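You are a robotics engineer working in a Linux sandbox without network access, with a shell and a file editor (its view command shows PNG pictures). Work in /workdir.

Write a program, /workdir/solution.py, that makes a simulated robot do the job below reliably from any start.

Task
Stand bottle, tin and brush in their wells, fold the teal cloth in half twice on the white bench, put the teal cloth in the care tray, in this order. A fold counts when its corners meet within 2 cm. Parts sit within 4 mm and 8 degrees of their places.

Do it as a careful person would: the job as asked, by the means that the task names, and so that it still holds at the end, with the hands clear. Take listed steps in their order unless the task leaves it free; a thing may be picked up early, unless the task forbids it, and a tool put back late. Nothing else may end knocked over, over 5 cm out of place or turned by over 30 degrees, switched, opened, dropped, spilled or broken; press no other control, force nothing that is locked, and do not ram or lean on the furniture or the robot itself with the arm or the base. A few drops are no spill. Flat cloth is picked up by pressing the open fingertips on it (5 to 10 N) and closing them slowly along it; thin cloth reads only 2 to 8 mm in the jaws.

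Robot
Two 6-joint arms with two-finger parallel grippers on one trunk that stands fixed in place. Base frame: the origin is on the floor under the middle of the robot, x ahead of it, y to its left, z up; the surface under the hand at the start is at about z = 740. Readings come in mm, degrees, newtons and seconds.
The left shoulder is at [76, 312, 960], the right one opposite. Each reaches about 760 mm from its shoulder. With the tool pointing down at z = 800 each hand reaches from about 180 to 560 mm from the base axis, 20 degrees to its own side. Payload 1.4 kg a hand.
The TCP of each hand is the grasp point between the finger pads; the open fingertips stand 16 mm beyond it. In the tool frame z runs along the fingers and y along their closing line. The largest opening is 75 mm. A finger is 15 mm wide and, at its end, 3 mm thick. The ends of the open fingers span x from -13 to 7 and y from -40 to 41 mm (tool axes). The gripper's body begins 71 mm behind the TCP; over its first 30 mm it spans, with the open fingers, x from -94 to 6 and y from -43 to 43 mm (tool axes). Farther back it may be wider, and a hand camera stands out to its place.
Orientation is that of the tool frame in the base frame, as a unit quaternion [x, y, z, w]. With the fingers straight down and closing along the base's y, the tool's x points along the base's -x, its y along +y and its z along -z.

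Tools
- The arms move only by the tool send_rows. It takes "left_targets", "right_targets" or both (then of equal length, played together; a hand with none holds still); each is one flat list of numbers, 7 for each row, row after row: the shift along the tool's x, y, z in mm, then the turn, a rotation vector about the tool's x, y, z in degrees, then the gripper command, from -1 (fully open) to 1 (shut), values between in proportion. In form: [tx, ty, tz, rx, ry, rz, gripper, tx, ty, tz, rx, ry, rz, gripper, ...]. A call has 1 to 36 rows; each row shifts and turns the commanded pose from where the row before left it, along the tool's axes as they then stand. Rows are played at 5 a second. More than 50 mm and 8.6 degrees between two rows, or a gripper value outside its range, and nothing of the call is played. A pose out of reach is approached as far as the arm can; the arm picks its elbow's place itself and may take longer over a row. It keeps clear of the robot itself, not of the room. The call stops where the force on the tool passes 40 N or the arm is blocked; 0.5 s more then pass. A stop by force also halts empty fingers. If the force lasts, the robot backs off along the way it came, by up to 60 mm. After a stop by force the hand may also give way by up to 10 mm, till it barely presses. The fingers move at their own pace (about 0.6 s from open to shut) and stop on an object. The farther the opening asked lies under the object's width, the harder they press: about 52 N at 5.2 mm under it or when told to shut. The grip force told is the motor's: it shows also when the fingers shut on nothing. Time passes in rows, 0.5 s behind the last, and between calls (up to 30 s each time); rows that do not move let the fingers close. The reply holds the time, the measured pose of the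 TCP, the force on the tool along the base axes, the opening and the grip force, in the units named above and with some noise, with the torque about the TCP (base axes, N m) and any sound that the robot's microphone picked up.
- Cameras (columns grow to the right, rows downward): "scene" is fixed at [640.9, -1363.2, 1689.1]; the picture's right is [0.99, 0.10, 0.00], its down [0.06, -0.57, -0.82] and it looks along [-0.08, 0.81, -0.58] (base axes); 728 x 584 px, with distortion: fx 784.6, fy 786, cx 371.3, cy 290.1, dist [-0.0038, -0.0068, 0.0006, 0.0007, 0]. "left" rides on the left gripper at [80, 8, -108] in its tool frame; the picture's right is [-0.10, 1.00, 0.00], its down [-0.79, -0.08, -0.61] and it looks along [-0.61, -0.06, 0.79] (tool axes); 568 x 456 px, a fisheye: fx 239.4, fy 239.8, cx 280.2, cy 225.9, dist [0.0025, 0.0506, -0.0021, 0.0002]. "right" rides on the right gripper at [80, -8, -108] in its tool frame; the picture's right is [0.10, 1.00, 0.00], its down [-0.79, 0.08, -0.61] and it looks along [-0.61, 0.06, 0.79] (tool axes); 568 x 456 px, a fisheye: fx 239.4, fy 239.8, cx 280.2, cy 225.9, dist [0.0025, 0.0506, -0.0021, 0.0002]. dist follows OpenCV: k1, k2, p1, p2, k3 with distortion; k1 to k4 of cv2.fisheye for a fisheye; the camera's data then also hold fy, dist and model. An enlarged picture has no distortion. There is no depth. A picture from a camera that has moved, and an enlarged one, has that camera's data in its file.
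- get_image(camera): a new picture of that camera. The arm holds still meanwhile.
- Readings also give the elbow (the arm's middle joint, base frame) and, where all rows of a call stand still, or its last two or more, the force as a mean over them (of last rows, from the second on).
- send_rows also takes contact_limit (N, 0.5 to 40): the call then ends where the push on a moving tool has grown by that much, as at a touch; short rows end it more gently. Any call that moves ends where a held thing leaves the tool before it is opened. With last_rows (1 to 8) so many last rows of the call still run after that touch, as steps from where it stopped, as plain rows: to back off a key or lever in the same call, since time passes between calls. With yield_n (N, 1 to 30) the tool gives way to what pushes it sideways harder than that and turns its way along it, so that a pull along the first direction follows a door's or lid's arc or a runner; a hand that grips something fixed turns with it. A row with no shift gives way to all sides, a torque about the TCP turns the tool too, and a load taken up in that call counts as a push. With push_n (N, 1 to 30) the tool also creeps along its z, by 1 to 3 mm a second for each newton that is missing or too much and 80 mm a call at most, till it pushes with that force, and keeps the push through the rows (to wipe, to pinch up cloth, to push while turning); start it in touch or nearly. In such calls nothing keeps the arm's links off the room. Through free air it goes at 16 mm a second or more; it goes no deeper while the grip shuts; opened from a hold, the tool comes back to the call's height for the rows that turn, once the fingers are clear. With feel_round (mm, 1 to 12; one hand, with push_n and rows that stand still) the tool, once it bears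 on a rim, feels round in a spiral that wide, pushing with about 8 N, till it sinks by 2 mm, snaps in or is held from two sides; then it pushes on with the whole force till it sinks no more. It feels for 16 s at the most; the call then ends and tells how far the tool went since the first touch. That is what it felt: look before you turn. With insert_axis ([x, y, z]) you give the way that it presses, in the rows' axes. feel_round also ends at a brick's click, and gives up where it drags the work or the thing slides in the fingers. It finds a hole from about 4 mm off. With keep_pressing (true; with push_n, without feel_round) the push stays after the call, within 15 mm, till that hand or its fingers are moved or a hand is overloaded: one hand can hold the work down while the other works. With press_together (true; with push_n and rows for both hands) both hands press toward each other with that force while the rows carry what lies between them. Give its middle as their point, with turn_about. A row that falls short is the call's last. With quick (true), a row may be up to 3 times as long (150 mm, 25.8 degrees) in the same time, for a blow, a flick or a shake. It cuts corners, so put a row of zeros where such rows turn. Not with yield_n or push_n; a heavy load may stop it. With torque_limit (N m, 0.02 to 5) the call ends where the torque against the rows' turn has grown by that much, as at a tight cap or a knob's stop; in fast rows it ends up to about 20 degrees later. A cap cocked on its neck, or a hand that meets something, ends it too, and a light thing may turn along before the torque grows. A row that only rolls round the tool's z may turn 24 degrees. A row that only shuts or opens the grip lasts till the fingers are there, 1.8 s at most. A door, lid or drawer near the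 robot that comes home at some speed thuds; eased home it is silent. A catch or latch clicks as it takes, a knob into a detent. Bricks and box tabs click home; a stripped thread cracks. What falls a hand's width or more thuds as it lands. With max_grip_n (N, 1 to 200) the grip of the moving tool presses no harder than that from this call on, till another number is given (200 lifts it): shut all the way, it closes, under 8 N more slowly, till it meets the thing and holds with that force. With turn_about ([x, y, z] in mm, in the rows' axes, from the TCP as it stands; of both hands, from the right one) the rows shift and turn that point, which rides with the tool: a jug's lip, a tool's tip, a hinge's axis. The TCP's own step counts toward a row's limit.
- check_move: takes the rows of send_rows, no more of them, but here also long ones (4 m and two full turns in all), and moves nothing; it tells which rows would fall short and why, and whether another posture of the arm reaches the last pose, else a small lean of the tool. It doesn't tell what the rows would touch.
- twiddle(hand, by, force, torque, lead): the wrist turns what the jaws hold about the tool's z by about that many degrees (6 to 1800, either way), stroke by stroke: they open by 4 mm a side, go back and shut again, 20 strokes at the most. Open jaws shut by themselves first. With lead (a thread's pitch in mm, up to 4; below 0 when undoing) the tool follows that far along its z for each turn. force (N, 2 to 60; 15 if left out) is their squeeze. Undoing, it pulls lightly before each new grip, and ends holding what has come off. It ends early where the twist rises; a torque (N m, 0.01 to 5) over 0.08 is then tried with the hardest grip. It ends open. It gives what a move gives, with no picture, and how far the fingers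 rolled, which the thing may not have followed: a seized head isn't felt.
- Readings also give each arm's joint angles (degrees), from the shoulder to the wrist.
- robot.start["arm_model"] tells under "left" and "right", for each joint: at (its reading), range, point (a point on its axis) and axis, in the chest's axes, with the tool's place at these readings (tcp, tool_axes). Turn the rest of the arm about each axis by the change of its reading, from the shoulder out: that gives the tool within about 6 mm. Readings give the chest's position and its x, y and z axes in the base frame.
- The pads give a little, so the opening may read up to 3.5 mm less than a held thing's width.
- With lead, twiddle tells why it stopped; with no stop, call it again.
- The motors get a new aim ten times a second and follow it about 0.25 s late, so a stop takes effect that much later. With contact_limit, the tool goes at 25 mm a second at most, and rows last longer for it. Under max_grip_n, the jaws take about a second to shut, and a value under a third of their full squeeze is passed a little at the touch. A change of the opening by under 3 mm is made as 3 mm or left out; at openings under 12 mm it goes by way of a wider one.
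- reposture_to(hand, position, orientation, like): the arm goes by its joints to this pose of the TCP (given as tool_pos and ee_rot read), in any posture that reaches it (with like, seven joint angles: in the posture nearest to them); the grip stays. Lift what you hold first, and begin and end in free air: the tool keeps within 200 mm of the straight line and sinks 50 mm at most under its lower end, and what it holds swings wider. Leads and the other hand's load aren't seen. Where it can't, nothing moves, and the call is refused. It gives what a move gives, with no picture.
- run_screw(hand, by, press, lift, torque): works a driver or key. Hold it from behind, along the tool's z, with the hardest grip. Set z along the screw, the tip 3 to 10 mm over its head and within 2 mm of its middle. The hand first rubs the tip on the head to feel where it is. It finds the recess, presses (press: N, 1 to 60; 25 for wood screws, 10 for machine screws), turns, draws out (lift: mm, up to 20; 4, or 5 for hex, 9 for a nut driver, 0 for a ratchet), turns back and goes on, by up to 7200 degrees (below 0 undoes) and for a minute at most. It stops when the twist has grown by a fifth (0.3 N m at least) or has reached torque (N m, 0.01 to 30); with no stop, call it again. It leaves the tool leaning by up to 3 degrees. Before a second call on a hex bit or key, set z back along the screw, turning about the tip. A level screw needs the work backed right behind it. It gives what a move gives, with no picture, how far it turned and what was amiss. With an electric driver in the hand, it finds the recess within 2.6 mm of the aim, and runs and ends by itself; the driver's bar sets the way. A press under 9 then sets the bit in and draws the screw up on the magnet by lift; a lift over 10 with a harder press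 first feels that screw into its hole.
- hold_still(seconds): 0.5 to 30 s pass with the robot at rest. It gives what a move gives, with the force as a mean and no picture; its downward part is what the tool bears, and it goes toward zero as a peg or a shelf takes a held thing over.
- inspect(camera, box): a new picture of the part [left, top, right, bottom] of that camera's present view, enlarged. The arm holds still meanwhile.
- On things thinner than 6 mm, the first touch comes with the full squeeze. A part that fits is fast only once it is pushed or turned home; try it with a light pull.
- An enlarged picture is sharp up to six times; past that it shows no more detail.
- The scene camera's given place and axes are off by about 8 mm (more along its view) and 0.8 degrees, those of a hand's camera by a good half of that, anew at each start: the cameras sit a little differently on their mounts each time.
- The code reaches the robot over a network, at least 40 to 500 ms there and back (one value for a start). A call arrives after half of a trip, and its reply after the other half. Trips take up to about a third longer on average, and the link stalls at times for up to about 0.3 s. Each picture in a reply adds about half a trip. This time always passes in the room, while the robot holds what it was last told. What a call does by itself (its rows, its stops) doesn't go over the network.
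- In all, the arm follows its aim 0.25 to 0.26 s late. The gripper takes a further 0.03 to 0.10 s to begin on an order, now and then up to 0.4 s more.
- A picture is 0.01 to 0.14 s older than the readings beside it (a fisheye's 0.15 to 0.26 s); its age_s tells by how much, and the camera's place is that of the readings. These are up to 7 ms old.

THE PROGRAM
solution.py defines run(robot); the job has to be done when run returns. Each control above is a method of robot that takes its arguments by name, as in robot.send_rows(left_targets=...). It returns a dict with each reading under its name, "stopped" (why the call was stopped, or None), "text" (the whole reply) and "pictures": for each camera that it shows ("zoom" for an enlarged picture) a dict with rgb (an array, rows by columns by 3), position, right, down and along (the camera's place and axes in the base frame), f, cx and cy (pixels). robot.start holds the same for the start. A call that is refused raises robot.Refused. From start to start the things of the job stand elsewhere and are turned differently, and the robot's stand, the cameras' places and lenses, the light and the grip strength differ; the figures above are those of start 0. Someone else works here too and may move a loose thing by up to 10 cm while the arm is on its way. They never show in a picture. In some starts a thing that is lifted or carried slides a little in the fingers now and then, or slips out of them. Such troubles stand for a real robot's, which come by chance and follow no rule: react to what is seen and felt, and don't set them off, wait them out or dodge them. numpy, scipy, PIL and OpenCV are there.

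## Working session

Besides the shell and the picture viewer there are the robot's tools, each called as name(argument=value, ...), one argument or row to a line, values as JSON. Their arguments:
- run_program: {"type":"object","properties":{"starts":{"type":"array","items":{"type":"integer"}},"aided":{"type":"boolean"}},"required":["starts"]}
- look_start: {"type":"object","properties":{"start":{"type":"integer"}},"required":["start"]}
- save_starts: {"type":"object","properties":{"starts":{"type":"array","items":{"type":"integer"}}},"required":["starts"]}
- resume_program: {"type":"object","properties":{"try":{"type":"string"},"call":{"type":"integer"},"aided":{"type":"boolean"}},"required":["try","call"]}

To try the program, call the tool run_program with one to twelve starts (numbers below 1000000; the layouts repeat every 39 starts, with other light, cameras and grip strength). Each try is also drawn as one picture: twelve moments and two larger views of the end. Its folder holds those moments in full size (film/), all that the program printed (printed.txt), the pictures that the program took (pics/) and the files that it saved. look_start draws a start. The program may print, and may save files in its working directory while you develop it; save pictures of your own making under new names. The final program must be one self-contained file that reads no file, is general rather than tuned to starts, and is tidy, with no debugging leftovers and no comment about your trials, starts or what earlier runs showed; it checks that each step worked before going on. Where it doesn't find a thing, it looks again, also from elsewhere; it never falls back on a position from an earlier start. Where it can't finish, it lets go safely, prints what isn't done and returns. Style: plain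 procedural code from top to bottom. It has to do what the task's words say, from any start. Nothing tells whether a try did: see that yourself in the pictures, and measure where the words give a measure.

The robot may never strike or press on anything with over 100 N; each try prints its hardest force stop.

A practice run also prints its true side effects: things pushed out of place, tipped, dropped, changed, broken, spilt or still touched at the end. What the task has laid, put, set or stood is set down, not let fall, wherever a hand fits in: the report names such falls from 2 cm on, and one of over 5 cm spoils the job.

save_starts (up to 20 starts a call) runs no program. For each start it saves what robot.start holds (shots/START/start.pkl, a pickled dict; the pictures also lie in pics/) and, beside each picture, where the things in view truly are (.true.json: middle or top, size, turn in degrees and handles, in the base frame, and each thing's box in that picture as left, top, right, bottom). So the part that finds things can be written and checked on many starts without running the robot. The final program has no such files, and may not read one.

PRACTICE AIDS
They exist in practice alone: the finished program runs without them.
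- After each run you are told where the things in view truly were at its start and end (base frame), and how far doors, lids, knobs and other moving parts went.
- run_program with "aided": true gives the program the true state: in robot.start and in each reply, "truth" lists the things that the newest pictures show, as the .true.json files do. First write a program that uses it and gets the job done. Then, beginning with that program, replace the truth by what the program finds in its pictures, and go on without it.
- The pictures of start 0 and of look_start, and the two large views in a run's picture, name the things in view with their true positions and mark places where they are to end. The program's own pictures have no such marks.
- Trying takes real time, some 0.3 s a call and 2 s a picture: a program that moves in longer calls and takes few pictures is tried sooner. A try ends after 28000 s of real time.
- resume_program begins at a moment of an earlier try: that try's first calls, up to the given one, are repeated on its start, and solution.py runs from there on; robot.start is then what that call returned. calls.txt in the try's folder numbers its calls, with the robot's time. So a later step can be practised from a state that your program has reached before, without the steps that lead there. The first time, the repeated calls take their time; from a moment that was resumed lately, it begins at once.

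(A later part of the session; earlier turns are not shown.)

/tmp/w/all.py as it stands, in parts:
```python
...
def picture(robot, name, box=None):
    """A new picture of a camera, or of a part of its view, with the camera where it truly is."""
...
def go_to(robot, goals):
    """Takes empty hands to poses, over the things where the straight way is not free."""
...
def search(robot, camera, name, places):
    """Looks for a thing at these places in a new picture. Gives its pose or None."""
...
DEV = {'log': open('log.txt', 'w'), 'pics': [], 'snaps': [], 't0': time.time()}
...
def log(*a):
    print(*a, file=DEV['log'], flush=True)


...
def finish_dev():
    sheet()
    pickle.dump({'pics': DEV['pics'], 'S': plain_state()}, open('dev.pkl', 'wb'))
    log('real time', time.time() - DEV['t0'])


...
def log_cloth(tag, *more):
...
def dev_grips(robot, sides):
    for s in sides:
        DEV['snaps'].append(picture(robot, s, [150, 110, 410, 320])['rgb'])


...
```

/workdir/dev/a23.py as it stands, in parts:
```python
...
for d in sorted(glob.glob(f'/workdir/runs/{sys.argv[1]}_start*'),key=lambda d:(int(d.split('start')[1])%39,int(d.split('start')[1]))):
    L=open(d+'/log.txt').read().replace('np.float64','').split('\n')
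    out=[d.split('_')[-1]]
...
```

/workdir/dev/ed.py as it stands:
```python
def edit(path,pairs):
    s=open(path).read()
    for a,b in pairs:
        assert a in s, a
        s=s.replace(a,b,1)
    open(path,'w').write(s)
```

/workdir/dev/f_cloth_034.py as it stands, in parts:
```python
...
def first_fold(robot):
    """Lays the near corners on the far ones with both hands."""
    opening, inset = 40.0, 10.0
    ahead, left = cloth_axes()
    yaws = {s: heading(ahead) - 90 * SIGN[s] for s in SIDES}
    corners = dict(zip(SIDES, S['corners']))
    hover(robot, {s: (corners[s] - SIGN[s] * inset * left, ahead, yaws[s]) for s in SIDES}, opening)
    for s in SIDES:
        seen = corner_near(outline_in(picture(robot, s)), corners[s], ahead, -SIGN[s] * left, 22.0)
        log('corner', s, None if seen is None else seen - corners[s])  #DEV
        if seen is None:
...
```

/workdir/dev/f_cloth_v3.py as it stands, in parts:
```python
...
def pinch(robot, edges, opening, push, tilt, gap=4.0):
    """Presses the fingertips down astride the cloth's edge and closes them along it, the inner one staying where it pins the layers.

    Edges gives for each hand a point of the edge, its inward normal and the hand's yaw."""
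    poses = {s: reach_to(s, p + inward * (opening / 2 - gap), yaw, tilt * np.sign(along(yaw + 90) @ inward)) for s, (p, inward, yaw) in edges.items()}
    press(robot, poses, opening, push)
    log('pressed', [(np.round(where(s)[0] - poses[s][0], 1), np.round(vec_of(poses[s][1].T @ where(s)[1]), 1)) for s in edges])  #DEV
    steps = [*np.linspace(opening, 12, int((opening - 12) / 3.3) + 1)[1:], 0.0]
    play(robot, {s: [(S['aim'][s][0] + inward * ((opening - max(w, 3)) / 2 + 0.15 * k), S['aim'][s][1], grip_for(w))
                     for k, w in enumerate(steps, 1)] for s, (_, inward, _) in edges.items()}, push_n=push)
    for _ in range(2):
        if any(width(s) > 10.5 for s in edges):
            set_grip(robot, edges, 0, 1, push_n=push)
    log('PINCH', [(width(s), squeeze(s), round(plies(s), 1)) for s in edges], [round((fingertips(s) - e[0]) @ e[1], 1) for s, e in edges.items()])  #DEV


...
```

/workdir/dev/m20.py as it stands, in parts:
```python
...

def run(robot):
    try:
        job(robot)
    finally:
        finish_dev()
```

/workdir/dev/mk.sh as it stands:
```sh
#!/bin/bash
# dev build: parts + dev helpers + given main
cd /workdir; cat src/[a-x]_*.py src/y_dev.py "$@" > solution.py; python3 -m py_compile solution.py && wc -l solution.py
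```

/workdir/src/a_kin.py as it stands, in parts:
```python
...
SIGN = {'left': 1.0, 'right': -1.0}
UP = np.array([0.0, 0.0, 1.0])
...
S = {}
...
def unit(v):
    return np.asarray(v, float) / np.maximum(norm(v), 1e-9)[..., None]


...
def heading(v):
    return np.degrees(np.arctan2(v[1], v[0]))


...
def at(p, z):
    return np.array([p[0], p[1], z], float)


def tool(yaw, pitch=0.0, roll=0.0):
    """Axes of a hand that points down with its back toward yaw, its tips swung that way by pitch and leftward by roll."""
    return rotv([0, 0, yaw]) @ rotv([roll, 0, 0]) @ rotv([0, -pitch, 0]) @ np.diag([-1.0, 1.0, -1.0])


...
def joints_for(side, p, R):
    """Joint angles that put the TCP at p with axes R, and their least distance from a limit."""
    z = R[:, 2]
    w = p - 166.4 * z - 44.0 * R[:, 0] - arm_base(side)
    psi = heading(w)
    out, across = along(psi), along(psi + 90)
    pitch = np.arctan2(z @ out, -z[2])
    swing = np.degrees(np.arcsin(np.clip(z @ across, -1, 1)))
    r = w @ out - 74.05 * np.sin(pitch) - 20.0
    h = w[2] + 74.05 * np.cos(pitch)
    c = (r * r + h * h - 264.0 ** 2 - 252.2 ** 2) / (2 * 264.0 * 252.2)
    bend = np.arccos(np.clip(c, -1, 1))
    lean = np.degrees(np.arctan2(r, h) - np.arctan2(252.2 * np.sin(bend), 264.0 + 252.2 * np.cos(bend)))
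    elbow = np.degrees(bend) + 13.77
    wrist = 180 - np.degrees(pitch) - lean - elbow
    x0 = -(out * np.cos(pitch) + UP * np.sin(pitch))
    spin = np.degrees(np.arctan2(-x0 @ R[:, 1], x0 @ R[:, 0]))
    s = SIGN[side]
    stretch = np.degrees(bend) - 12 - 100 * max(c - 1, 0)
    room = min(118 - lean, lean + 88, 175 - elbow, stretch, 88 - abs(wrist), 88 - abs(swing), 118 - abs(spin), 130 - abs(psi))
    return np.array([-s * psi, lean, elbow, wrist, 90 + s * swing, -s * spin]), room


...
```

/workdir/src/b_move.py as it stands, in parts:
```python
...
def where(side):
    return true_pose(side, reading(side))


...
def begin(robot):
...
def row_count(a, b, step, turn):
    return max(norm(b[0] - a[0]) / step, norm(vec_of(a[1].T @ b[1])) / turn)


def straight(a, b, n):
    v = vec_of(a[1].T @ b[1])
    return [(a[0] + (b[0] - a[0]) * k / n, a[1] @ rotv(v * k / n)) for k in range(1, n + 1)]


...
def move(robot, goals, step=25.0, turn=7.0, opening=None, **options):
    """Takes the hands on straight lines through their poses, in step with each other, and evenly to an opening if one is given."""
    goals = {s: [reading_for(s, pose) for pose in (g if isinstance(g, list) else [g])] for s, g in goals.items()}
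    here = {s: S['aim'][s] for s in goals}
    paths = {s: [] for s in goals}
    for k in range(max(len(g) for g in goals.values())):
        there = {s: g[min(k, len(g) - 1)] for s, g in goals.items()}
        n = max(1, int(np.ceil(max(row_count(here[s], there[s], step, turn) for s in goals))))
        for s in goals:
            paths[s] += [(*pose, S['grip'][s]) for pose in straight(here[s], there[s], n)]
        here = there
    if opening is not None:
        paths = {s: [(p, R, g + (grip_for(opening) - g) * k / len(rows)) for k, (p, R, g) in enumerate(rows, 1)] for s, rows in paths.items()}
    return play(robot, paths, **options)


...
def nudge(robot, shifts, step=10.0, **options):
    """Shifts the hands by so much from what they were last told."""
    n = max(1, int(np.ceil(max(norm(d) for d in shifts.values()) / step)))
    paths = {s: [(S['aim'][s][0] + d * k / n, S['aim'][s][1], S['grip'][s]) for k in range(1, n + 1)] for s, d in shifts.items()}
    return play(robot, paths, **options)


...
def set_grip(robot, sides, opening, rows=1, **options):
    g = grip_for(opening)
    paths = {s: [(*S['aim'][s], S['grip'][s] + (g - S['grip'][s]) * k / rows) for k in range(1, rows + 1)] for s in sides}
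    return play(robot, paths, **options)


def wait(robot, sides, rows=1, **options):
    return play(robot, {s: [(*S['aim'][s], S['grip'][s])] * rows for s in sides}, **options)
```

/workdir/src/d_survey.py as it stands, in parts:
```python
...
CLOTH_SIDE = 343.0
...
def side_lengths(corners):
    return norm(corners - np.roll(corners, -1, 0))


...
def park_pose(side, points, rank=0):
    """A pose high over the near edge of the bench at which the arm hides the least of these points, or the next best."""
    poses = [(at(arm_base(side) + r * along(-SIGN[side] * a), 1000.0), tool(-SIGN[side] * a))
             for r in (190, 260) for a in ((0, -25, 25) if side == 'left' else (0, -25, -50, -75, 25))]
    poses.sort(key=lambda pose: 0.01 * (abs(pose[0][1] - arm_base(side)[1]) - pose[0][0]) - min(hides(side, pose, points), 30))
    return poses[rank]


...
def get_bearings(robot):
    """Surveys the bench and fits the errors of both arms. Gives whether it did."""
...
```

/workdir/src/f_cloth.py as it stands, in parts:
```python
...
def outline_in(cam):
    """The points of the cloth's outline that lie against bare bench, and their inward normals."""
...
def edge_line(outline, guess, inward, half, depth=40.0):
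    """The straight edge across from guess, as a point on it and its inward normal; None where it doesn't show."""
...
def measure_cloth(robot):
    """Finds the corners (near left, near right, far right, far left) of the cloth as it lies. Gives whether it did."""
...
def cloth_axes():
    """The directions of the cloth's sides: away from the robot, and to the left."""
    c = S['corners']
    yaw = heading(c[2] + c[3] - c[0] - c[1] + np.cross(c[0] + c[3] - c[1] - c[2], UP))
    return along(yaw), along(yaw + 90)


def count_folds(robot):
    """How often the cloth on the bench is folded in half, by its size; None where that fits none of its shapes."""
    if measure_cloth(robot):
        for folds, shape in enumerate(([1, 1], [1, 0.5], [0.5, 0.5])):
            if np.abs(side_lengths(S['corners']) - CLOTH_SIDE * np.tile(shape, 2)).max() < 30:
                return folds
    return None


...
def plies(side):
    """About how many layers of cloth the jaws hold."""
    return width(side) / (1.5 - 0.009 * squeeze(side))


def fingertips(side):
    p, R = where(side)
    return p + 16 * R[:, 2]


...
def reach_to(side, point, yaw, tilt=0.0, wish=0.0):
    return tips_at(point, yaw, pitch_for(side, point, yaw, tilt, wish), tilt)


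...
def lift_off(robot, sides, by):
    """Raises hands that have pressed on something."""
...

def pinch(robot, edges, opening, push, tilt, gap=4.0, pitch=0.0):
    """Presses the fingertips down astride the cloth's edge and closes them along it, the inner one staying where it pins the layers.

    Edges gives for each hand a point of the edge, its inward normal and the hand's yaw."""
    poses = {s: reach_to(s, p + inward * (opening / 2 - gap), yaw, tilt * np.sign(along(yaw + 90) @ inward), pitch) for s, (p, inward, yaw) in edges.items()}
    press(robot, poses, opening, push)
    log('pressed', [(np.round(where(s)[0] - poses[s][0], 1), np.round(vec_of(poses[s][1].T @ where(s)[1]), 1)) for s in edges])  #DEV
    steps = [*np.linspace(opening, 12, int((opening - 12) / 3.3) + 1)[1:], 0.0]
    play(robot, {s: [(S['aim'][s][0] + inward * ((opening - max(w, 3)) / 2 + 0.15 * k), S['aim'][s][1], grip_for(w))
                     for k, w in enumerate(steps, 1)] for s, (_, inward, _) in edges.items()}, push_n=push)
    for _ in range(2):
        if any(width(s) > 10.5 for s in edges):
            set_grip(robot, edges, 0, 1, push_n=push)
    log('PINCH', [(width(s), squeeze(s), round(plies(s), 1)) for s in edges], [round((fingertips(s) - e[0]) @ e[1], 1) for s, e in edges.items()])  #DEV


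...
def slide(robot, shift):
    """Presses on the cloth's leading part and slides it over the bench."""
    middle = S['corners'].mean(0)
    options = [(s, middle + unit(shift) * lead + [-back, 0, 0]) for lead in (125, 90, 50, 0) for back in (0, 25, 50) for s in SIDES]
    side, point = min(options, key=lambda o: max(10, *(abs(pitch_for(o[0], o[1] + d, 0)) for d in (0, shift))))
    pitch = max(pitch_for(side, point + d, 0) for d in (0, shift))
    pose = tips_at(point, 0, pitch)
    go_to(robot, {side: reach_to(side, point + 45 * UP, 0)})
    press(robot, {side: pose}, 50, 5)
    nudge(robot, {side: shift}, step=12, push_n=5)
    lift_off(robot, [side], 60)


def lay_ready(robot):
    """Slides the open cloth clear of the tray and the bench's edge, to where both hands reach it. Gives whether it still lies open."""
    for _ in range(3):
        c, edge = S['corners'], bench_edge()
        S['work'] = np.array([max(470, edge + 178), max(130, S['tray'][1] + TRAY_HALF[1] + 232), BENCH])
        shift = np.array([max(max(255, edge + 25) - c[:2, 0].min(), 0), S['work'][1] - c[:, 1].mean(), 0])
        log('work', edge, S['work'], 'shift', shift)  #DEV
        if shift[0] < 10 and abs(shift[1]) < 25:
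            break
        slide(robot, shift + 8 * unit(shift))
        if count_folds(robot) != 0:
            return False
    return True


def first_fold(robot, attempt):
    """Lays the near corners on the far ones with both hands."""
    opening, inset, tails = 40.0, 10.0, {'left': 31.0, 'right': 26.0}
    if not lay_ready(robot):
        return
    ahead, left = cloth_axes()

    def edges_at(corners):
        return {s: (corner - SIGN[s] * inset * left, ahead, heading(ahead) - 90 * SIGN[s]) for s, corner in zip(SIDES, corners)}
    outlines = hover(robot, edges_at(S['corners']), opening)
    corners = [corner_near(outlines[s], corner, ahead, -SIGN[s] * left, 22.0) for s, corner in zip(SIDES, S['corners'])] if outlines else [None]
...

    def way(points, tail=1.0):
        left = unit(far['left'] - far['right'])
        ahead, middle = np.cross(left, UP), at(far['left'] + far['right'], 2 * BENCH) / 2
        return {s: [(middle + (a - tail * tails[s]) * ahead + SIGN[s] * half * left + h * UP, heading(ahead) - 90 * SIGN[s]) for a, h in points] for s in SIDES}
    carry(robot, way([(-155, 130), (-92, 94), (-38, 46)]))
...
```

View /workdir/runs/035_start24/sheet.png

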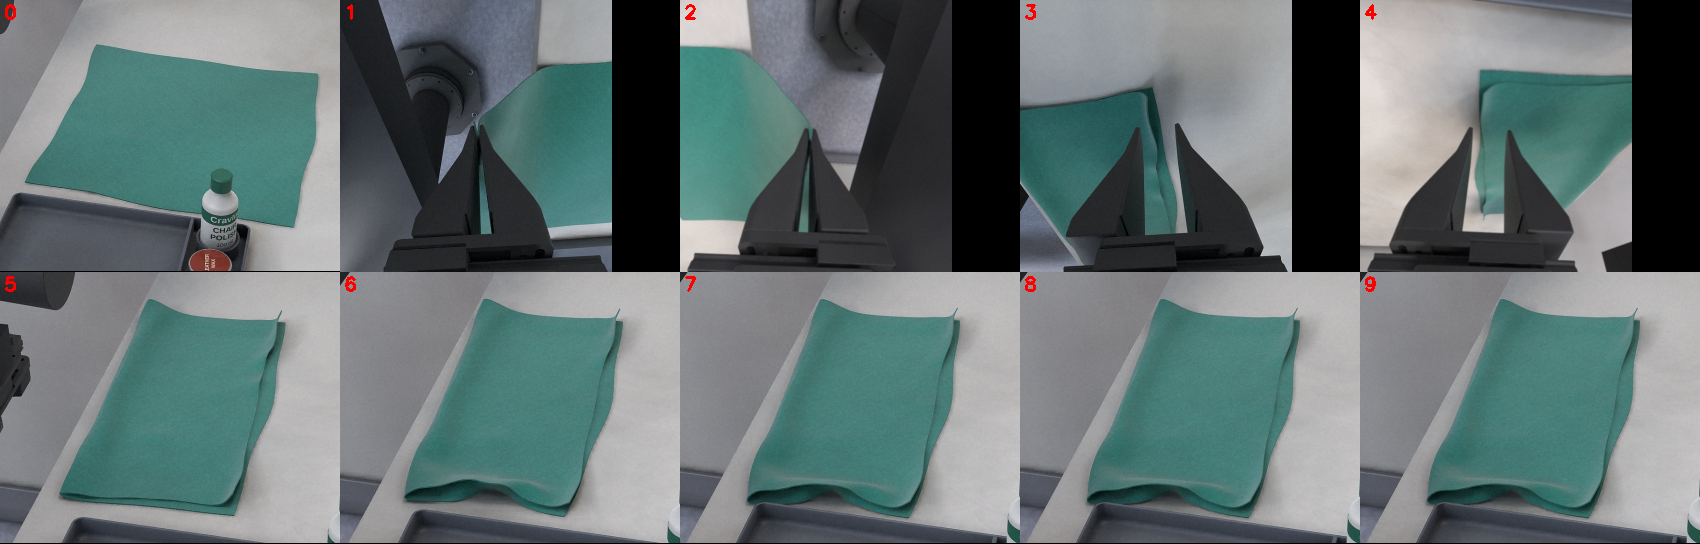

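```bash
cd /workdir && for n in 24 1 26 29 7 5 6 16 18 36 38; do echo "== $n"; grep -A40 "^hover left" runs/035_start$n/log.txt | sed 's/np.float64//g; s/array//g; s/  */ /g' | awk '/^edge/{c++} c>=1 && c<=2' | grep -E "^edge|^pressed|^PINCH|push_n" | head -$([ $n = 24 ] && echo 12 || echo 5) | cut -c1-130 | tr '\n' '|' | sed 's/ {.push_n.: 1[01]} //g; s/#[0-9]* t[0-9.]* l//g'; echo; done
```

```text
== 24
edge [ 0.1 -2.8 0. ]|  n7 p[406.9 1.8 756.1] d[ 1.4 -0.8 -1.6] dR[-0.9 -0.1 -0.3] F[-4.6 3.5 7.5] w45.8 g0.1|pressed [(([ 0.6, -0.7, -1.4]), ([ 0.3, -0.1, 0.1]))]|  n11 p[409.1 14.3 756.5] d[ 2.9 -10.4 0.5] dR[-1.5 -0.2 -0. ] F[ 3.3 -3.2 11.3] w3.5 g15.5|PINCH [(3.5, 15.5, 2.6)] [(30.2)]|edge [-0.1 5.1 0. ]|  n7 p[400.1 -3.3 756.2] d[ 1.8 1.4 -2. ] dR[ 0.2 -0.5 0.1] F[-4.5 4.1 8.2] w45.8 g0.0|pressed [(([-0.3, 0.6, -1.3]), ([-0. , 0.2, 0. ]))]|  n11 p[402. 3.6 755.9] d[ 2.8 -16. 0. ] dR[-2.8 -0.2 -0.1] F[-0.2 -2.1 14.1] w2.9 g49.9|PINCH [(2.9, 49.9, 2.8)] [(25.7)]|
== 1
edge [ 0. -1. 0.]|  n7 p[399.6 -37.8 759.9] d[ 0.8 -2.2 1.6] dR[-0.8 0. -0. ] F[ 3.2 -2. 6.1] w45.5 g0.1|pressed [(([ 0.6, -1.3, 2.4]), ([ 0.1, -0.2, 0.1]))]|  n11 p[401.2 -25.3 758.5] d[ 3. -10.5 -0.9] dR[-2.2 -0.2 -0.1] F[ 1.7 -3.4 13. ] w6.2 g24.3|PINCH [(6.2, 24.3, 4.8)] [(29.5)]|
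== 26
edge [ 0. -0.9 0. ]|  n7 p[431.1 -30.9 756. ] d[ 3.1 -0.2 -2.9] dR[-0.2 0.3 -0.2] F[-4.5 5. 5.5] w45.7 g0.1|pressed [(([-0. , 2.5, -2.1]), ([-0.3, 0.3, 0.3]))]|  n11 p[435.4 -22.7 755.2] d[ 5. -14.6 -0.3] dR[-2.5 -0.4 -0.5] F[-5.8 2.3 12.1] w4.7 g57.9|PINCH [(4.7, 57.9, 4.8)] [(28.9)]|
== 29
edge [ 0.1 -2.5 0. ]|  n7 p[408.7 -32.5 760.3] d[ 1. -1. 1.3] dR[-0.2 -0.1 -0.1] F[-0.4 0.6 7.7] w45.2 g0.1|pressed [(([1.8, 0.8, 2.3]), ([-0. , -0. , 0.4]))]|  n11 p[410.9 -21.4 760. ] d[ 3. -12.2 -0.5] dR[-3. -0. -0.3] F[ 3.4 -6.1 12.2] w6.0 g27.3|PINCH [(6.0, 27.3, 4.8)] [(29.8)]|
== 7
edge [ 0. -2.8 0. ]|  n7 p[401.2 -41.4 758.4] d[ 2.2 -0.3 1. ] dR[-0.4 0.2 -0.2] F[-3.9 3.8 6.4] w45.4 g0.1|pressed [(([ 1.5, -0.7, 0.9]), ([-0.1, 0.1, 0.1]))]|  n11 p[402. -32.3 756.7] d[ 2. -13.5 -0.9] dR[-2.4 0. -0.1] F[-7.2 5.6 12.9] w4.5 g59.7|PINCH [(4.5, 59.7, 4.7)] [(26.6)]|
== 5
edge [ 0.1 -3.2 0. ]|  n7 p[403.5 -38.2 756.1] d[ 0.7 -1.1 0.9] dR[-0.8 -0.3 -0. ] F[-2.5 1.4 6.4] w46.0 g0.1|pressed [(([ 0.7, -0.7, -1.4]), ([ 0.1, -0.1, -0.1]))]|  n11 p[405.1 -28.8 755.4] d[ 3. -13.4 -0.4] dR[-1.8 -0.1 -0.1] F[-0.3 -1.8 11.8] w6.4 g26.5|PINCH [(6.4, 26.5, 5.1)] [(27.1)]|
== 6
edge [ 0.1 -1.6 0. ]|  n7 p[395.4 -27.4 757.6] d[-0.1 -1.7 1.2] dR[-0.8 0.2 -0. ] F[ 1. -0.4 7.2] w46.0 g0.0|pressed [(([-0.3, -0.2, 0.1]), ([ 0.3, -0.1, 0. ]))]|  n11 p[396.9 -16.4 757.5] d[ 2.5 -12.2 0. ] dR[-2.2 -0.7 0. ] F[ 1.4 -1.7 12.8] w6.0 g29.2|PINCH [(6.0, 29.2, 4.8)] [(29.1)]|
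== 16
edge [ 0.1 -4.3 0. ]|  n7 p[399.1 -37.2 760.3] d[2.4 0.7 1.7] dR[-0.3 0.3 -0. ] F[ 0.7 -0.4 7.3] w45.6 g0.1|pressed [(([1.5, 0.4, 2.2]), ([ 0.2, -0.1, 0.4]))]|  n11 p[402.2 -28.2 760. ] d[ 3.6 -14.5 -1. ] dR[-3.1 -1. -0.2] F[ 0.8 -2.5 12.8] w4.7 g57.3|PINCH [(4.7, 57.3, 4.8)] [(27.4)]|
== 18
edge [ 0.1 -1.9 0. ]|  n7 p[402.4 -34.8 757.3] d[ 0.4 -0.9 0.8] dR[-0.4 -0. -0.2] F[-0.9 -0.2 6.8] w45.9 g0.1|pressed [(([ 0.7, -0.5, -0.2]), ([-0.2, -0.1, 0.1]))]|  n11 p[403.6 -24.5 756.7] d[ 2.2 -12.8 -0.2] dR[-2.3 -0.5 -0. ] F[ 1.8 -3.3 11.9] w6.1 g28.6|PINCH [(6.1, 28.6, 4.9)] [(28.2)]|
== 36
edge [ 0. -0.7 0. ]|  n7 p[402.2 -31.8 757.7] d[-1.3 -1.1 2.2] dR[-0.7 -0.1 0.1] F[ 6.4 -4.4 7.2] w46.0 g0.0|pressed [(([-0.6, -1.1, -0.1]), ([ 0.2, -0.1, -0.3]))]|  n11 p[405. -20.1 757.1] d[ 3.6 -11.7 -0.8] dR[-2.4 -0.8 -0.7] F[ 1.4 -3.3 12. ] w5.8 g35.5|PINCH [(5.8, 35.5, 4.9)] [(28.8)]|
== 38
edge [ 0.1 -3.1 0. ]|  n7 p[402.9 -39.9 757.5] d[ 0.1 -3.9 2. ] dR[-1. 0. -0.] F[ 3. -2.6 6.3] w46.0 g0.0|pressed [(([-0.6, -0.7, 0. ]), ([0.1, 0.1, 0.1]))]|  n11 p[404.4 -28.7 756.8] d[ 2.9 -11.7 -0.3] dR[-2.2 -0.5 -0. ] F[ 0.6 -1.1 12.5] w6.3 g26.7|PINCH [(6.3, 26.7, 5.0)] [(28.8)]|
```

```bash
cd /workdir && python3 - <<'E'
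import sys; sys.path.insert(0,'dev')
from ed import edit
edit('src/a_kin.py',[("stretch = np.degrees(bend) - 12 - 100 * max(c - 1, 0)","stretch = (np.degrees(bend) - 12) / 2 - 100 * max(c - 1, 0)")])
edit('src/b_move.py',[('''def straight(a, b, n):''','''def swing(side, a, b):
    """The most that a joint of shoulder or elbow turns between two poses."""
    return np.abs(joints_for(side, *b)[0] - joints_for(side, *a)[0])[:3].max()


def straight(a, b, n):'''),
("n = max(1, int(np.ceil(max(row_count(here[s], there[s], step, turn) for s in goals))))","n = max(1, int(np.ceil(max(max(row_count(here[s], there[s], step, turn), swing(s, here[s], there[s]) / 6) for s in goals))))")])
edit('src/d_survey.py',[("1000.0), tool(-SIGN[side] * a))","1000.0), tool(-SIGN[side] * a, 8))")])
edit('src/f_cloth.py',[
("opening, inset, tails = 40.0, 10.0, {'left': 31.0, 'right': 26.0}","opening, inset = 40.0, 10.0"),
("def way(points, tail=1.0):","def way(points, tail=31.0):"),("tail * tails[s]","tail"),
('''    nudge(robot, {side: shift}, step=12, push_n=5)
''','''    goal = where(side)[0] + shift
    for _ in range(3):
        if (goal - where(side)[0]) @ unit(shift) > 10:
            nudge(robot, {side: at(goal - where(side)[0], 0)}, step=12, push_n=5)
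'''),
("slide(robot, shift + 8 * unit(shift))","slide(robot, shift + 3 * unit(shift))"),
('''            if np.abs(side_lengths(S['corners']) - CLOTH_SIDE * np.tile(shape, 2)).max() < 30:
''','''            excess = side_lengths(S['corners']) - CLOTH_SIDE * np.tile(shape, 2)
            if excess.min() > -30 and np.sort(excess)[2] < 30 and excess.max() < 60:
'''),
])
open('dev/m21.py','w').write('''

def run(robot):
    import os, re
    n = int(re.search(r'start(\\d+)', os.getcwd()).group(1)); k = n // 39; j = [9, 22, 31, 35].index(n % 39)
    V = [(1.5, 10), (2.5, 10), (3.5, 10), (4.5, 10), (3.5, 15), (5.5, 15)]
    try:
        begin(robot)
        assert get_bearings(robot)
        log_cloth('surveyed')
        assert count_folds(robot) == 0
        first_fold(robot, 0)
        assert count_folds(robot) == 1
        DEV['snaps'] = DEV['snaps'][-1:]
        side = 'left'
        for trial, (end, across) in enumerate([(2, 84), (3, 84), (2, 40), (3, 40), (2, 125), (3, 125)]):
            v = (trial + 3 * j + k + (trial // 2) * (k % 2)) % 6
            ahead, left = cloth_axes()
            inward = left if end == 2 else -left
            point = S['corners'][end] - across * ahead
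            for again in range(2):
                set_grip(robot, [side], 75)
                go_to(robot, {side: reach_to(side, point + inward * 19 + 45 * UP, heading(ahead))})
                wait(robot, [side])
                line = edge_line(outline_in(picture(robot, side)), point, inward, 20.0)
                if not line:
                    log('TRIAL none'); break
                pinch(robot, {side: (line[0], inward, heading(ahead))}, 46, V[v][1], V[v][0])
                got = round(plies(side), 1)
                log('TRIAL', end, across, V[v], again, got)
                set_grip(robot, [side], 30, push_n=2)
                lift_off(robot, [side], 45)
                if 3.2 < got < 8: break
                dev_grips(robot, [side])
                v = 2
            if trial % 2: measure_cloth(robot)
    finally:
        finish_dev()
''')
E
dev/mk.sh dev/m21.py
```

```text
2298 solution.py
```

run_program(
  starts=[9,22,31,35,48,61,70,74,87,100,109,113],
)

```text
start 9: the program ran to its end; ended at 314 s after 197 calls; force stops 0; side effects: none; picture: runs/036_start9/film.png
truly, at the start (base frame, mm): polish bottle middle [583.0, 402.0, 797.0], turned 16.0 degrees; wax tin middle [348.0, 379.0, 756.0], turned -12.0 degrees; upholstery brush middle [430.0, 552.0, 758.0], turned 23.0 degrees; teal cloth middle [472.0, 139.0, 741.0], its own corners [[297.0, 318.0, 741.0], [297.0, -25.0, 741.0], [638.0, -33.0, 741.0], [639.0, 311.0, 741.0]], 100% lying open; white bench top [595.0, 135.0, 740.0], turned -90.0 degrees; care tray top [411.0, -175.0, 744.0], turned -90.0 degrees; care tray middle [445.0, -175.0, 752.0], turned -90.0 degrees
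truly, at the end (base frame, mm): polish bottle middle [583.0, 402.0, 797.0], turned 16.0 degrees; wax tin middle [348.0, 379.0, 756.0], turned -12.0 degrees; upholstery brush middle [430.0, 552.0, 758.0], turned 23.0 degrees; teal cloth middle [387.0, 148.0, 743.0], its own corners [[470.0, 318.0, 743.0], [447.0, -22.0, 744.0], [448.0, -25.0, 741.0], [469.0, 312.0, 741.0]], 50% lying open; white bench top [595.0, 135.0, 740.0], turned -90.0 degrees; care tray top [411.0, -175.0, 744.0], turned -90.0 degrees; care tray middle [445.0, -175.0, 752.0], turned -90.0 degrees

start 22: the program ran to its end; ended at 424 s after 255 calls; force stops 0; side effects: none; picture: runs/036_start22/film.png
truly, at the start (base frame, mm): polish bottle middle [565.0, 404.0, 797.0], turned 11.0 degrees; wax tin middle [473.0, 426.0, 756.0], turned -64.0 degrees; upholstery brush middle [325.0, 354.0, 758.0], turned -99.0 degrees; teal cloth middle [490.0, 110.0, 741.0], its own corners [[335.0, 307.0, 741.0], [298.0, -35.0, 741.0], [636.0, -79.0, 741.0], [674.0, 262.0, 741.0]], 100% lying open; white bench top [545.0, 85.0, 740.0], turned -90.0 degrees; care tray top [361.0, -225.0, 744.0], turned -90.0 degrees; care tray middle [395.0, -225.0, 752.0], turned -90.0 degrees
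truly, at the end (base frame, mm): polish bottle middle [565.0, 404.0, 797.0], turned 11.0 degrees; wax tin middle [473.0, 426.0, 756.0], turned -64.0 degrees; upholstery brush middle [324.0, 360.0, 755.0], turned -133.0 degrees; teal cloth middle [397.0, 128.0, 743.0], its own corners [[464.0, 300.0, 742.0], [470.0, -36.0, 741.0], [482.0, -32.0, 741.0], [455.0, 303.0, 741.0]], 50% lying open; white bench top [545.0, 85.0, 740.0], turned -90.0 degrees; care tray top [361.0, -225.0, 744.0], turned -90.0 degrees

start 31: the program ran to its end; ended at 385 s after 243 calls; force stops 0; side effects: none; picture: runs/036_start31/film.png
truly, at the start (base frame, mm): polish bottle middle [504.0, 446.0, 797.0], turned -155.0 degrees; wax tin middle [378.0, 519.0, 756.0], turned 102.0 degrees; upholstery brush middle [320.0, 422.0, 758.0], turned -87.0 degrees; teal cloth middle [465.0, 178.0, 741.0], its own corners [[260.0, 322.0, 741.0], [323.0, -16.0, 741.0], [660.0, 40.0, 741.0], [597.0, 378.0, 741.0]], 100% lying open; white bench top [545.0, 135.0, 740.0], turned -90.0 degrees; care tray top [361.0, -175.0, 744.0], turned -90.0 degrees; care tray middle [395.0, -175.0, 752.0], turned -90.0 degrees
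truly, at the end (base frame, mm): polish bottle middle [504.0, 446.0, 797.0], turned -155.0 degrees; wax tin middle [378.0, 519.0, 756.0], turned 102.0 degrees; upholstery brush middle [320.0, 422.0, 758.0], turned -87.0 degrees; teal cloth middle [384.0, 153.0, 744.0], its own corners [[441.0, 328.0, 747.0], [465.0, -3.0, 746.0], [470.0, -5.0, 744.0], [425.0, 308.0, 752.0]], 49% lying open; white bench top [545.0, 135.0, 740.0], turned -90.0 degrees; care tray top [361.0, -175.0, 744.0], turned -90.0 degrees; care tray middle [395.0, -175.0, 752.0], turned -90.0 degrees

start 35: the program ran to its end; ended at 287 s after 241 calls; force stops 0; side effects: none; picture: runs/036_start35/film.png
truly, at the start (base frame, mm): polish bottle middle [411.0, 470.0, 797.0], turned -111.0 degrees; wax tin middle [302.0, 489.0, 756.0], turned 40.0 degrees; upholstery brush middle [300.0, 381.0, 758.0], turned 31.0 degrees; teal cloth middle [395.0, 98.0, 741.0], its own corners [[220.0, 277.0, 741.0], [220.0, -66.0, 741.0], [561.0, -74.0, 741.0], [562.0, 270.0, 741.0]], 100% lying open; white bench top [495.0, 85.0, 740.0], turned -90.0 degrees; care tray top [311.0, -225.0, 744.0], turned -90.0 degrees; care tray middle [345.0, -225.0, 752.0], turned -90.0 degrees
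truly, at the end (base frame, mm): polish bottle middle [411.0, 470.0, 797.0], turned -111.0 degrees; wax tin middle [302.0, 489.0, 756.0], turned 40.0 degrees; upholstery brush middle [300.0, 381.0, 758.0], turned 31.0 degrees; teal cloth middle [433.0, 94.0, 744.0], its own corners [[468.0, 278.0, 743.0], [540.0, -46.0, 744.0], [537.0, -50.0, 744.0], [458.0, 275.0, 741.0]], 48% lying open; white bench top [495.0, 85.0, 740.0], turned -90.0 degrees; care tray top [311.0, -225.0, 744.0], turned -90.0 degrees; care tray middle [345.0, -225.0, 752.0], turned -90.0 degrees

start 48: the program ran to its end; ended at 270 s after 218 calls; force stops 0; side effects: none; picture: runs/036_start48/film.png
truly, at the start (base frame, mm): polish bottle middle [583.0, 402.0, 797.0], turned 16.0 degrees; wax tin middle [348.0, 379.0, 756.0], turned -12.0 degrees; upholstery brush middle [430.0, 552.0, 758.0], turned 23.0 degrees; teal cloth middle [472.0, 139.0, 741.0], its own corners [[297.0, 318.0, 741.0], [297.0, -25.0, 741.0], [638.0, -33.0, 741.0], [639.0, 311.0, 741.0]], 100% lying open; white bench top [595.0, 135.0, 740.0], turned -90.0 degrees; care tray top [411.0, -175.0, 744.0], turned -90.0 degrees; care tray middle [445.0, -175.0, 752.0], turned -90.0 degrees
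truly, at the end (base frame, mm): polish bottle middle [583.0, 402.0, 797.0], turned 16.0 degrees; wax tin middle [348.0, 379.0, 756.0], turned -12.0 degrees; upholstery brush middle [430.0, 552.0, 758.0], turned 23.0 degrees; teal cloth middle [414.0, 146.0, 743.0], its own corners [[493.0, 318.0, 741.0], [484.0, -20.0, 749.0], [490.0, -20.0, 741.0], [487.0, 311.0, 741.0]], 51% lying open; white bench top [595.0, 135.0, 740.0], turned -90.0 degrees; care tray top [411.0, -175.0, 744.0], turned -90.0 degrees; care tray middle [445.0, -175.0, 752.0], turned -90.0 degrees

start 61: the program ran to its end; ended at 379 s after 226 calls; force stops 0; side effects: none; picture: runs/036_start61/film.png
truly, at the start (base frame, mm): polish bottle middle [565.0, 404.0, 797.0], turned 11.0 degrees; wax tin middle [473.0, 426.0, 756.0], turned -64.0 degrees; upholstery brush middle [325.0, 354.0, 758.0], turned -99.0 degrees; teal cloth middle [490.0, 110.0, 741.0], its own corners [[335.0, 307.0, 741.0], [298.0, -35.0, 741.0], [636.0, -79.0, 741.0], [674.0, 262.0, 741.0]], 100% lying open; white bench top [545.0, 85.0, 740.0], turned -90.0 degrees; care tray top [361.0, -225.0, 744.0], turned -90.0 degrees; care tray middle [395.0, -225.0, 752.0], turned -90.0 degrees
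truly, at the end (base frame, mm): polish bottle middle [565.0, 404.0, 797.0], turned 11.0 degrees; wax tin middle [473.0, 426.0, 756.0], turned -64.0 degrees; upholstery brush middle [325.0, 354.0, 758.0], turned -99.0 degrees; teal cloth middle [421.0, 70.0, 744.0], its own corners [[482.0, 246.0, 742.0], [502.0, -88.0, 744.0], [508.0, -90.0, 741.0], [473.0, 245.0, 741.0]], 48% lying open; white bench top [545.0, 85.0, 740.0], turned -90.0 degrees; care tray top [361.0, -225.0, 744.0], turned -90.0 degrees; care tray middle [395.0, -225.0, 752.0], turned -90.0 degrees

start 70: the program ran to its end; ended at 290 s after 209 calls; force stops 0; side effects: none; picture: runs/036_start70/film.png
truly, at the start (base frame, mm): polish bottle middle [504.0, 446.0, 797.0], turned -155.0 degrees; wax tin middle [379.0, 519.0, 756.0], turned 102.0 degrees; upholstery brush middle [320.0, 422.0, 758.0], turned -87.0 degrees; teal cloth middle [465.0, 178.0, 741.0], its own corners [[260.0, 321.0, 741.0], [323.0, -16.0, 741.0], [660.0, 40.0, 741.0], [597.0, 377.0, 741.0]], 100% lying open; white bench top [545.0, 135.0, 740.0], turned -90.0 degrees; care tray top [361.0, -175.0, 744.0], turned -90.0 degrees; care tray middle [395.0, -175.0, 752.0], turned -90.0 degrees
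truly, at the end (base frame, mm): polish bottle middle [504.0, 446.0, 797.0], turned -155.0 degrees; wax tin middle [379.0, 519.0, 756.0], turned 102.0 degrees; upholstery brush middle [320.0, 422.0, 758.0], turned -87.0 degrees; teal cloth middle [387.0, 150.0, 743.0], its own corners [[452.0, 328.0, 741.0], [467.0, -12.0, 747.0], [470.0, -16.0, 741.0], [449.0, 321.0, 741.0]], 52% lying open; white bench top [545.0, 135.0, 740.0], turned -90.0 degrees; care tray top [361.0, -175.0, 744.0], turned -90.0 degrees; care tray middle [395.0, -175.0, 752.0], turned -90.0 degrees

start 74: the program ran to its end; ended at 319 s after 277 calls; force stops 0; side effects: none; picture: runs/036_start74/film.png
truly, at the start (base frame, mm): polish bottle middle [411.0, 470.0, 797.0], turned -111.0 degrees; wax tin middle [302.0, 489.0, 756.0], turned 40.0 degrees; upholstery brush middle [300.0, 381.0, 758.0], turned 31.0 degrees; teal cloth middle [395.0, 98.0, 741.0], its own corners [[220.0, 277.0, 741.0], [220.0, -66.0, 741.0], [561.0, -74.0, 741.0], [562.0, 270.0, 741.0]], 100% lying open; white bench top [495.0, 85.0, 740.0], turned -90.0 degrees; care tray top [311.0, -225.0, 744.0], turned -90.0 degrees; care tray middle [345.0, -225.0, 752.0], turned -90.0 degrees
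truly, at the end (base frame, mm): polish bottle middle [411.0, 470.0, 797.0], turned -111.0 degrees; wax tin middle [302.0, 489.0, 756.0], turned 40.0 degrees; upholstery brush middle [300.0, 381.0, 758.0], turned 31.0 degrees; teal cloth middle [397.0, 99.0, 745.0], its own corners [[454.0, 275.0, 741.0], [483.0, -51.0, 748.0], [486.0, -54.0, 744.0], [459.0, 265.0, 741.0]], 48% lying open; white bench top [495.0, 85.0, 740.0], turned -90.0 degrees; care tray top [311.0, -225.0, 744.0], turned -90.0 degrees; care tray middle [345.0, -225.0, 752.0], turned -90.0 degrees

start 87: the program ran to its end; ended at 421 s after 267 calls; force stops 0; side effects: none; picture: runs/036_start87/film.png
truly, at the start (base frame, mm): polish bottle middle [583.0, 402.0, 797.0], turned 16.0 degrees; wax tin middle [348.0, 379.0, 756.0], turned -12.0 degrees; upholstery brush middle [430.0, 552.0, 758.0], turned 23.0 degrees; teal cloth middle [472.0, 139.0, 741.0], its own corners [[297.0, 318.0, 741.0], [297.0, -25.0, 741.0], [638.0, -33.0, 741.0], [639.0, 311.0, 741.0]], 100% lying open; white bench top [595.0, 135.0, 740.0], turned -90.0 degrees; care tray top [411.0, -175.0, 744.0], turned -90.0 degrees; care tray middle [445.0, -175.0, 752.0], turned -90.0 degrees
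truly, at the end (base frame, mm): polish bottle middle [583.0, 402.0, 797.0], turned 16.0 degrees; wax tin middle [348.0, 379.0, 756.0], turned -12.0 degrees; upholstery brush middle [430.0, 552.0, 758.0], turned 23.0 degrees; teal cloth middle [392.0, 135.0, 744.0], its own corners [[467.0, 308.0, 742.0], [467.0, -26.0, 753.0], [469.0, -28.0, 741.0], [459.0, 303.0, 741.0]], 50% lying open; white bench top [595.0, 135.0, 740.0], turned -90.0 degrees; care tray top [411.0, -175.0, 744.0], turned -90.0 degrees; care tray middle [445.0, -175.0, 752.0], turned -90.0 degrees

start 100: the program ran to its end; ended at 279 s after 191 calls; force stops 0; side effects: none; picture: runs/036_start100/film.png
truly, at the start (base frame, mm): polish bottle middle [565.0, 404.0, 797.0], turned 11.0 degrees; wax tin middle [473.0, 426.0, 756.0], turned -64.0 degrees; upholstery brush middle [325.0, 354.0, 758.0], turned -99.0 degrees; teal cloth middle [490.0, 110.0, 741.0], its own corners [[335.0, 307.0, 741.0], [298.0, -35.0, 741.0], [636.0, -79.0, 741.0], [674.0, 262.0, 741.0]], 100% lying open; white bench top [545.0, 85.0, 740.0], turned -90.0 degrees; care tray top [361.0, -225.0, 744.0], turned -90.0 degrees; care tray middle [395.0, -225.0, 752.0], turned -90.0 degrees
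truly, at the end (base frame, mm): polish bottle middle [565.0, 404.0, 797.0], turned 11.0 degrees; wax tin middle [473.0, 426.0, 756.0], turned -64.0 degrees; upholstery brush middle [325.0, 354.0, 758.0], turned -99.0 degrees; teal cloth middle [388.0, 114.0, 744.0], its own corners [[471.0, 275.0, 741.0], [455.0, -43.0, 753.0], [456.0, -58.0, 741.0], [468.0, 271.0, 741.0]], 49% lying open; white bench top [545.0, 85.0, 740.0], turned -90.0 degrees; care tray top [361.0, -225.0, 744.0], turned -90.0 degrees; care tray middle [395.0, -225.0, 752.0], turned -90.0 degrees

start 109: the program ran to its end; ended at 371 s after 240 calls; force stops 0; side effects: none; picture: runs/036_start109/film.png
truly, at the start (base frame, mm): polish bottle middle [504.0, 446.0, 797.0], turned -155.0 degrees; wax tin middle [379.0, 519.0, 756.0], turned 102.0 degrees; upholstery brush middle [320.0, 422.0, 758.0], turned -87.0 degrees; teal cloth middle [465.0, 178.0, 741.0], its own corners [[260.0, 321.0, 741.0], [323.0, -16.0, 741.0], [660.0, 40.0, 741.0], [597.0, 377.0, 741.0]], 100% lying open; white bench top [545.0, 135.0, 740.0], turned -90.0 degrees; care tray top [361.0, -175.0, 744.0], turned -90.0 degrees; care tray middle [395.0, -175.0, 752.0], turned -90.0 degrees
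truly, at the end (base frame, mm): polish bottle middle [504.0, 446.0, 797.0], turned -155.0 degrees; wax tin middle [379.0, 519.0, 756.0], turned 102.0 degrees; upholstery brush middle [320.0, 422.0, 758.0], turned -87.0 degrees; teal cloth middle [403.0, 145.0, 743.0], its own corners [[485.0, 313.0, 747.0], [463.0, -25.0, 748.0], [474.0, -23.0, 741.0], [477.0, 314.0, 741.0]], 50% lying open; white bench top [545.0, 135.0, 740.0], turned -90.0 degrees; care tray top [361.0, -175.0, 744.0], turned -90.0 degrees; care tray middle [395.0, -175.0, 752.0], turned -90.0 degrees

start 113: the program ran to its end; ended at 361 s after 273 calls; force stops 0; side effects: none; picture: runs/036_start113/film.png
truly, at the start (base frame, mm): polish bottle middle [411.0, 470.0, 797.0], turned -111.0 degrees; wax tin middle [302.0, 489.0, 756.0], turned 40.0 degrees; upholstery brush middle [300.0, 381.0, 758.0], turned 31.0 degrees; teal cloth middle [395.0, 98.0, 741.0], its own corners [[220.0, 277.0, 741.0], [220.0, -66.0, 741.0], [561.0, -74.0, 741.0], [562.0, 270.0, 741.0]], 100% lying open; white bench top [495.0, 85.0, 740.0], turned -90.0 degrees; care tray top [311.0, -225.0, 744.0], turned -90.0 degrees; care tray middle [345.0, -225.0, 752.0], turned -90.0 degrees
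truly, at the end (base frame, mm): polish bottle middle [411.0, 470.0, 797.0], turned -111.0 degrees; wax tin middle [302.0, 489.0, 756.0], turned 40.0 degrees; upholstery brush middle [300.0, 381.0, 758.0], turned 31.0 degrees; teal cloth middle [376.0, 105.0, 745.0], its own corners [[447.0, 273.0, 743.0], [446.0, -56.0, 750.0], [442.0, -63.0, 745.0], [436.0, 271.0, 741.0]], 48% lying open; white bench top [495.0, 85.0, 740.0], turned -90.0 degrees; care tray top [311.0, -225.0, 744.0], turned -90.0 degrees; care tray middle [345.0, -225.0, 752.0], turned -90.0 degrees
```

```bash
cd /workdir && python3 - <<'E'
import glob,collections
T=collections.defaultdict(list)
for d in sorted(glob.glob('runs/036_start*')):
    L=[l.replace('np.float64','') for l in open(d+'/log.txt') if l.startswith('TRIAL')]
    for l in L:
        if 'none' in l: T['none'].append(d[-3:]); continue
        w=l.replace('(','').replace(')','').replace(',','').split()
        T[('again' if w[5]=='1' else '',w[3],w[4])].append(f"{w[6]}{'RL'[int(w[1])-2]}{w[2]}")
for k in sorted(T,key=str): print(k,' '.join(sorted(T[k])))
E
```

```text
('', '1.5', '10') 3.2L84 3.8L40 3.9L84 4.4L40 4.6R84 4.7R84 8.2R125 9.7R125
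('', '2.5', '10') 10.1R125 12.1R125 2.5R40 2.7L84 2.8L125 2.9L125 3.2R40 3.6L84 4.1R125 4.2R40 4.7R84 5.3R84 6.6R40 7.4R125
('', '3.5', '10') 2.5L40 2.8L84 2.8L84 2.8R40 2.8R84 3.1L40 3.1R84 3.2L125 3.2L125 3.7L40 3.9L40 5.1R40 7.9L125
('', '3.5', '15') 10.7R40 2.6R125 2.7R125 2.8R40 3.1L125 3.1R125 3.2L84 3.2L84 3.3L125 3.3R84 4.9R40 5.0R84 7.0R40 7.6R125
('', '4.5', '10') 2.5L40 2.9L84 3.0L84 3.1L40 3.2R125 3.2R84 3.3R125 7.2R84
('', '5.5', '15') 2.3R40 2.4L125 2.5L40 2.6L84 2.6R40 2.6R84 2.7L84 2.8L40 2.9L125 3.0L125 3.3L40 3.4L40 3.6L125 4.6R84
('again', '3.5', '10') 12.1R125 2.1L125 2.5R40 2.6L125 2.6L84 2.6L84 2.7L125 2.7L125 2.8L84 2.8R40 2.8R84 2.9L84 3.0L125 3.0L125 3.1L40 3.1R125 3.1R84 3.2L84 3.2R125 3.2R125 3.4L40 3.5L125 3.6L40 3.9R40 4.1L84 4.5R125 4.6L40 4.8L84 5.0R125 5.9L125 6.1R40 6.5R84 6.6R40 7.3L40 7.3R125 7.3R84 7.5R40 7.7R125 8.4R40
none 109 t31 t48 t48 t70
```

```bash
cd /workdir && python3 - <<'E'
import sys; sys.path.insert(0,'dev')
from ed import edit
edit('src/f_cloth.py',[("def pinch(robot, edges, opening, push, tilt, gap=4.0, pitch=0.0):","def pinch(robot, edges, opening, push, tilt, lead=1.5, gap=4.0):"),
("@ inward), pitch) for s","@ inward)) for s"),
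("+ 0.15 * k)","+ lead * k / len(steps))")])
edit('dev/m21.py',[("V = [(1.5, 10), (2.5, 10), (3.5, 10), (4.5, 10), (3.5, 15), (5.5, 15)]","V = [(-1.5, 1.5), (0, 1.5), (1, 1.5), (0, 10), (1.5, 10), (2.5, 14)]"),
("[(2, 84), (3, 84), (2, 40), (3, 40), (2, 125), (3, 125)]","[(2, 84), (3, 84), (2, 40), (3, 40)]"),
("v = (trial + 3 * j + k + (trial // 2) * (k % 2)) % 6","v = (3 * (trial % 2) + trial // 2 + 3 * j + k) % 6"),
("46, V[v][1], V[v][0])","46, 10, *V[v])"),
("log('TRIAL', end, across, V[v], again, got)","log('TRIAL', end, across, V[v], again, got, round((fingertips(side) - line[0]) @ inward))"),
("3.2 < got < 8: break","3.7 < got < 8: break"),("                v = 2\n","")])
open('dev/a31.py','w').write('''import glob,collections,sys
T=collections.defaultdict(list)
for d in sorted(glob.glob(f'/workdir/runs/{sys.argv[1]}_start*')):
    L=[l.replace('np.float64','') for l in open(d+'/log.txt') if l.startswith('TRIAL')]
    for l in L:
        if 'none' in l: T['none'].append(d[-3:]); continue
        w=l.replace('(','').replace(')','').replace(',','').split()
        T[('again' if w[5]=='1' else '',w[3],w[4])].append(f"{'RL'[int(w[1])-2]}{w[2]}:{w[6]}/{w[7]}")
for k in sorted(T,key=str): print(k,' '.join(sorted(T[k])))
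''')
E
dev/mk.sh dev/m21.py
```

```text
2297 solution.py
```

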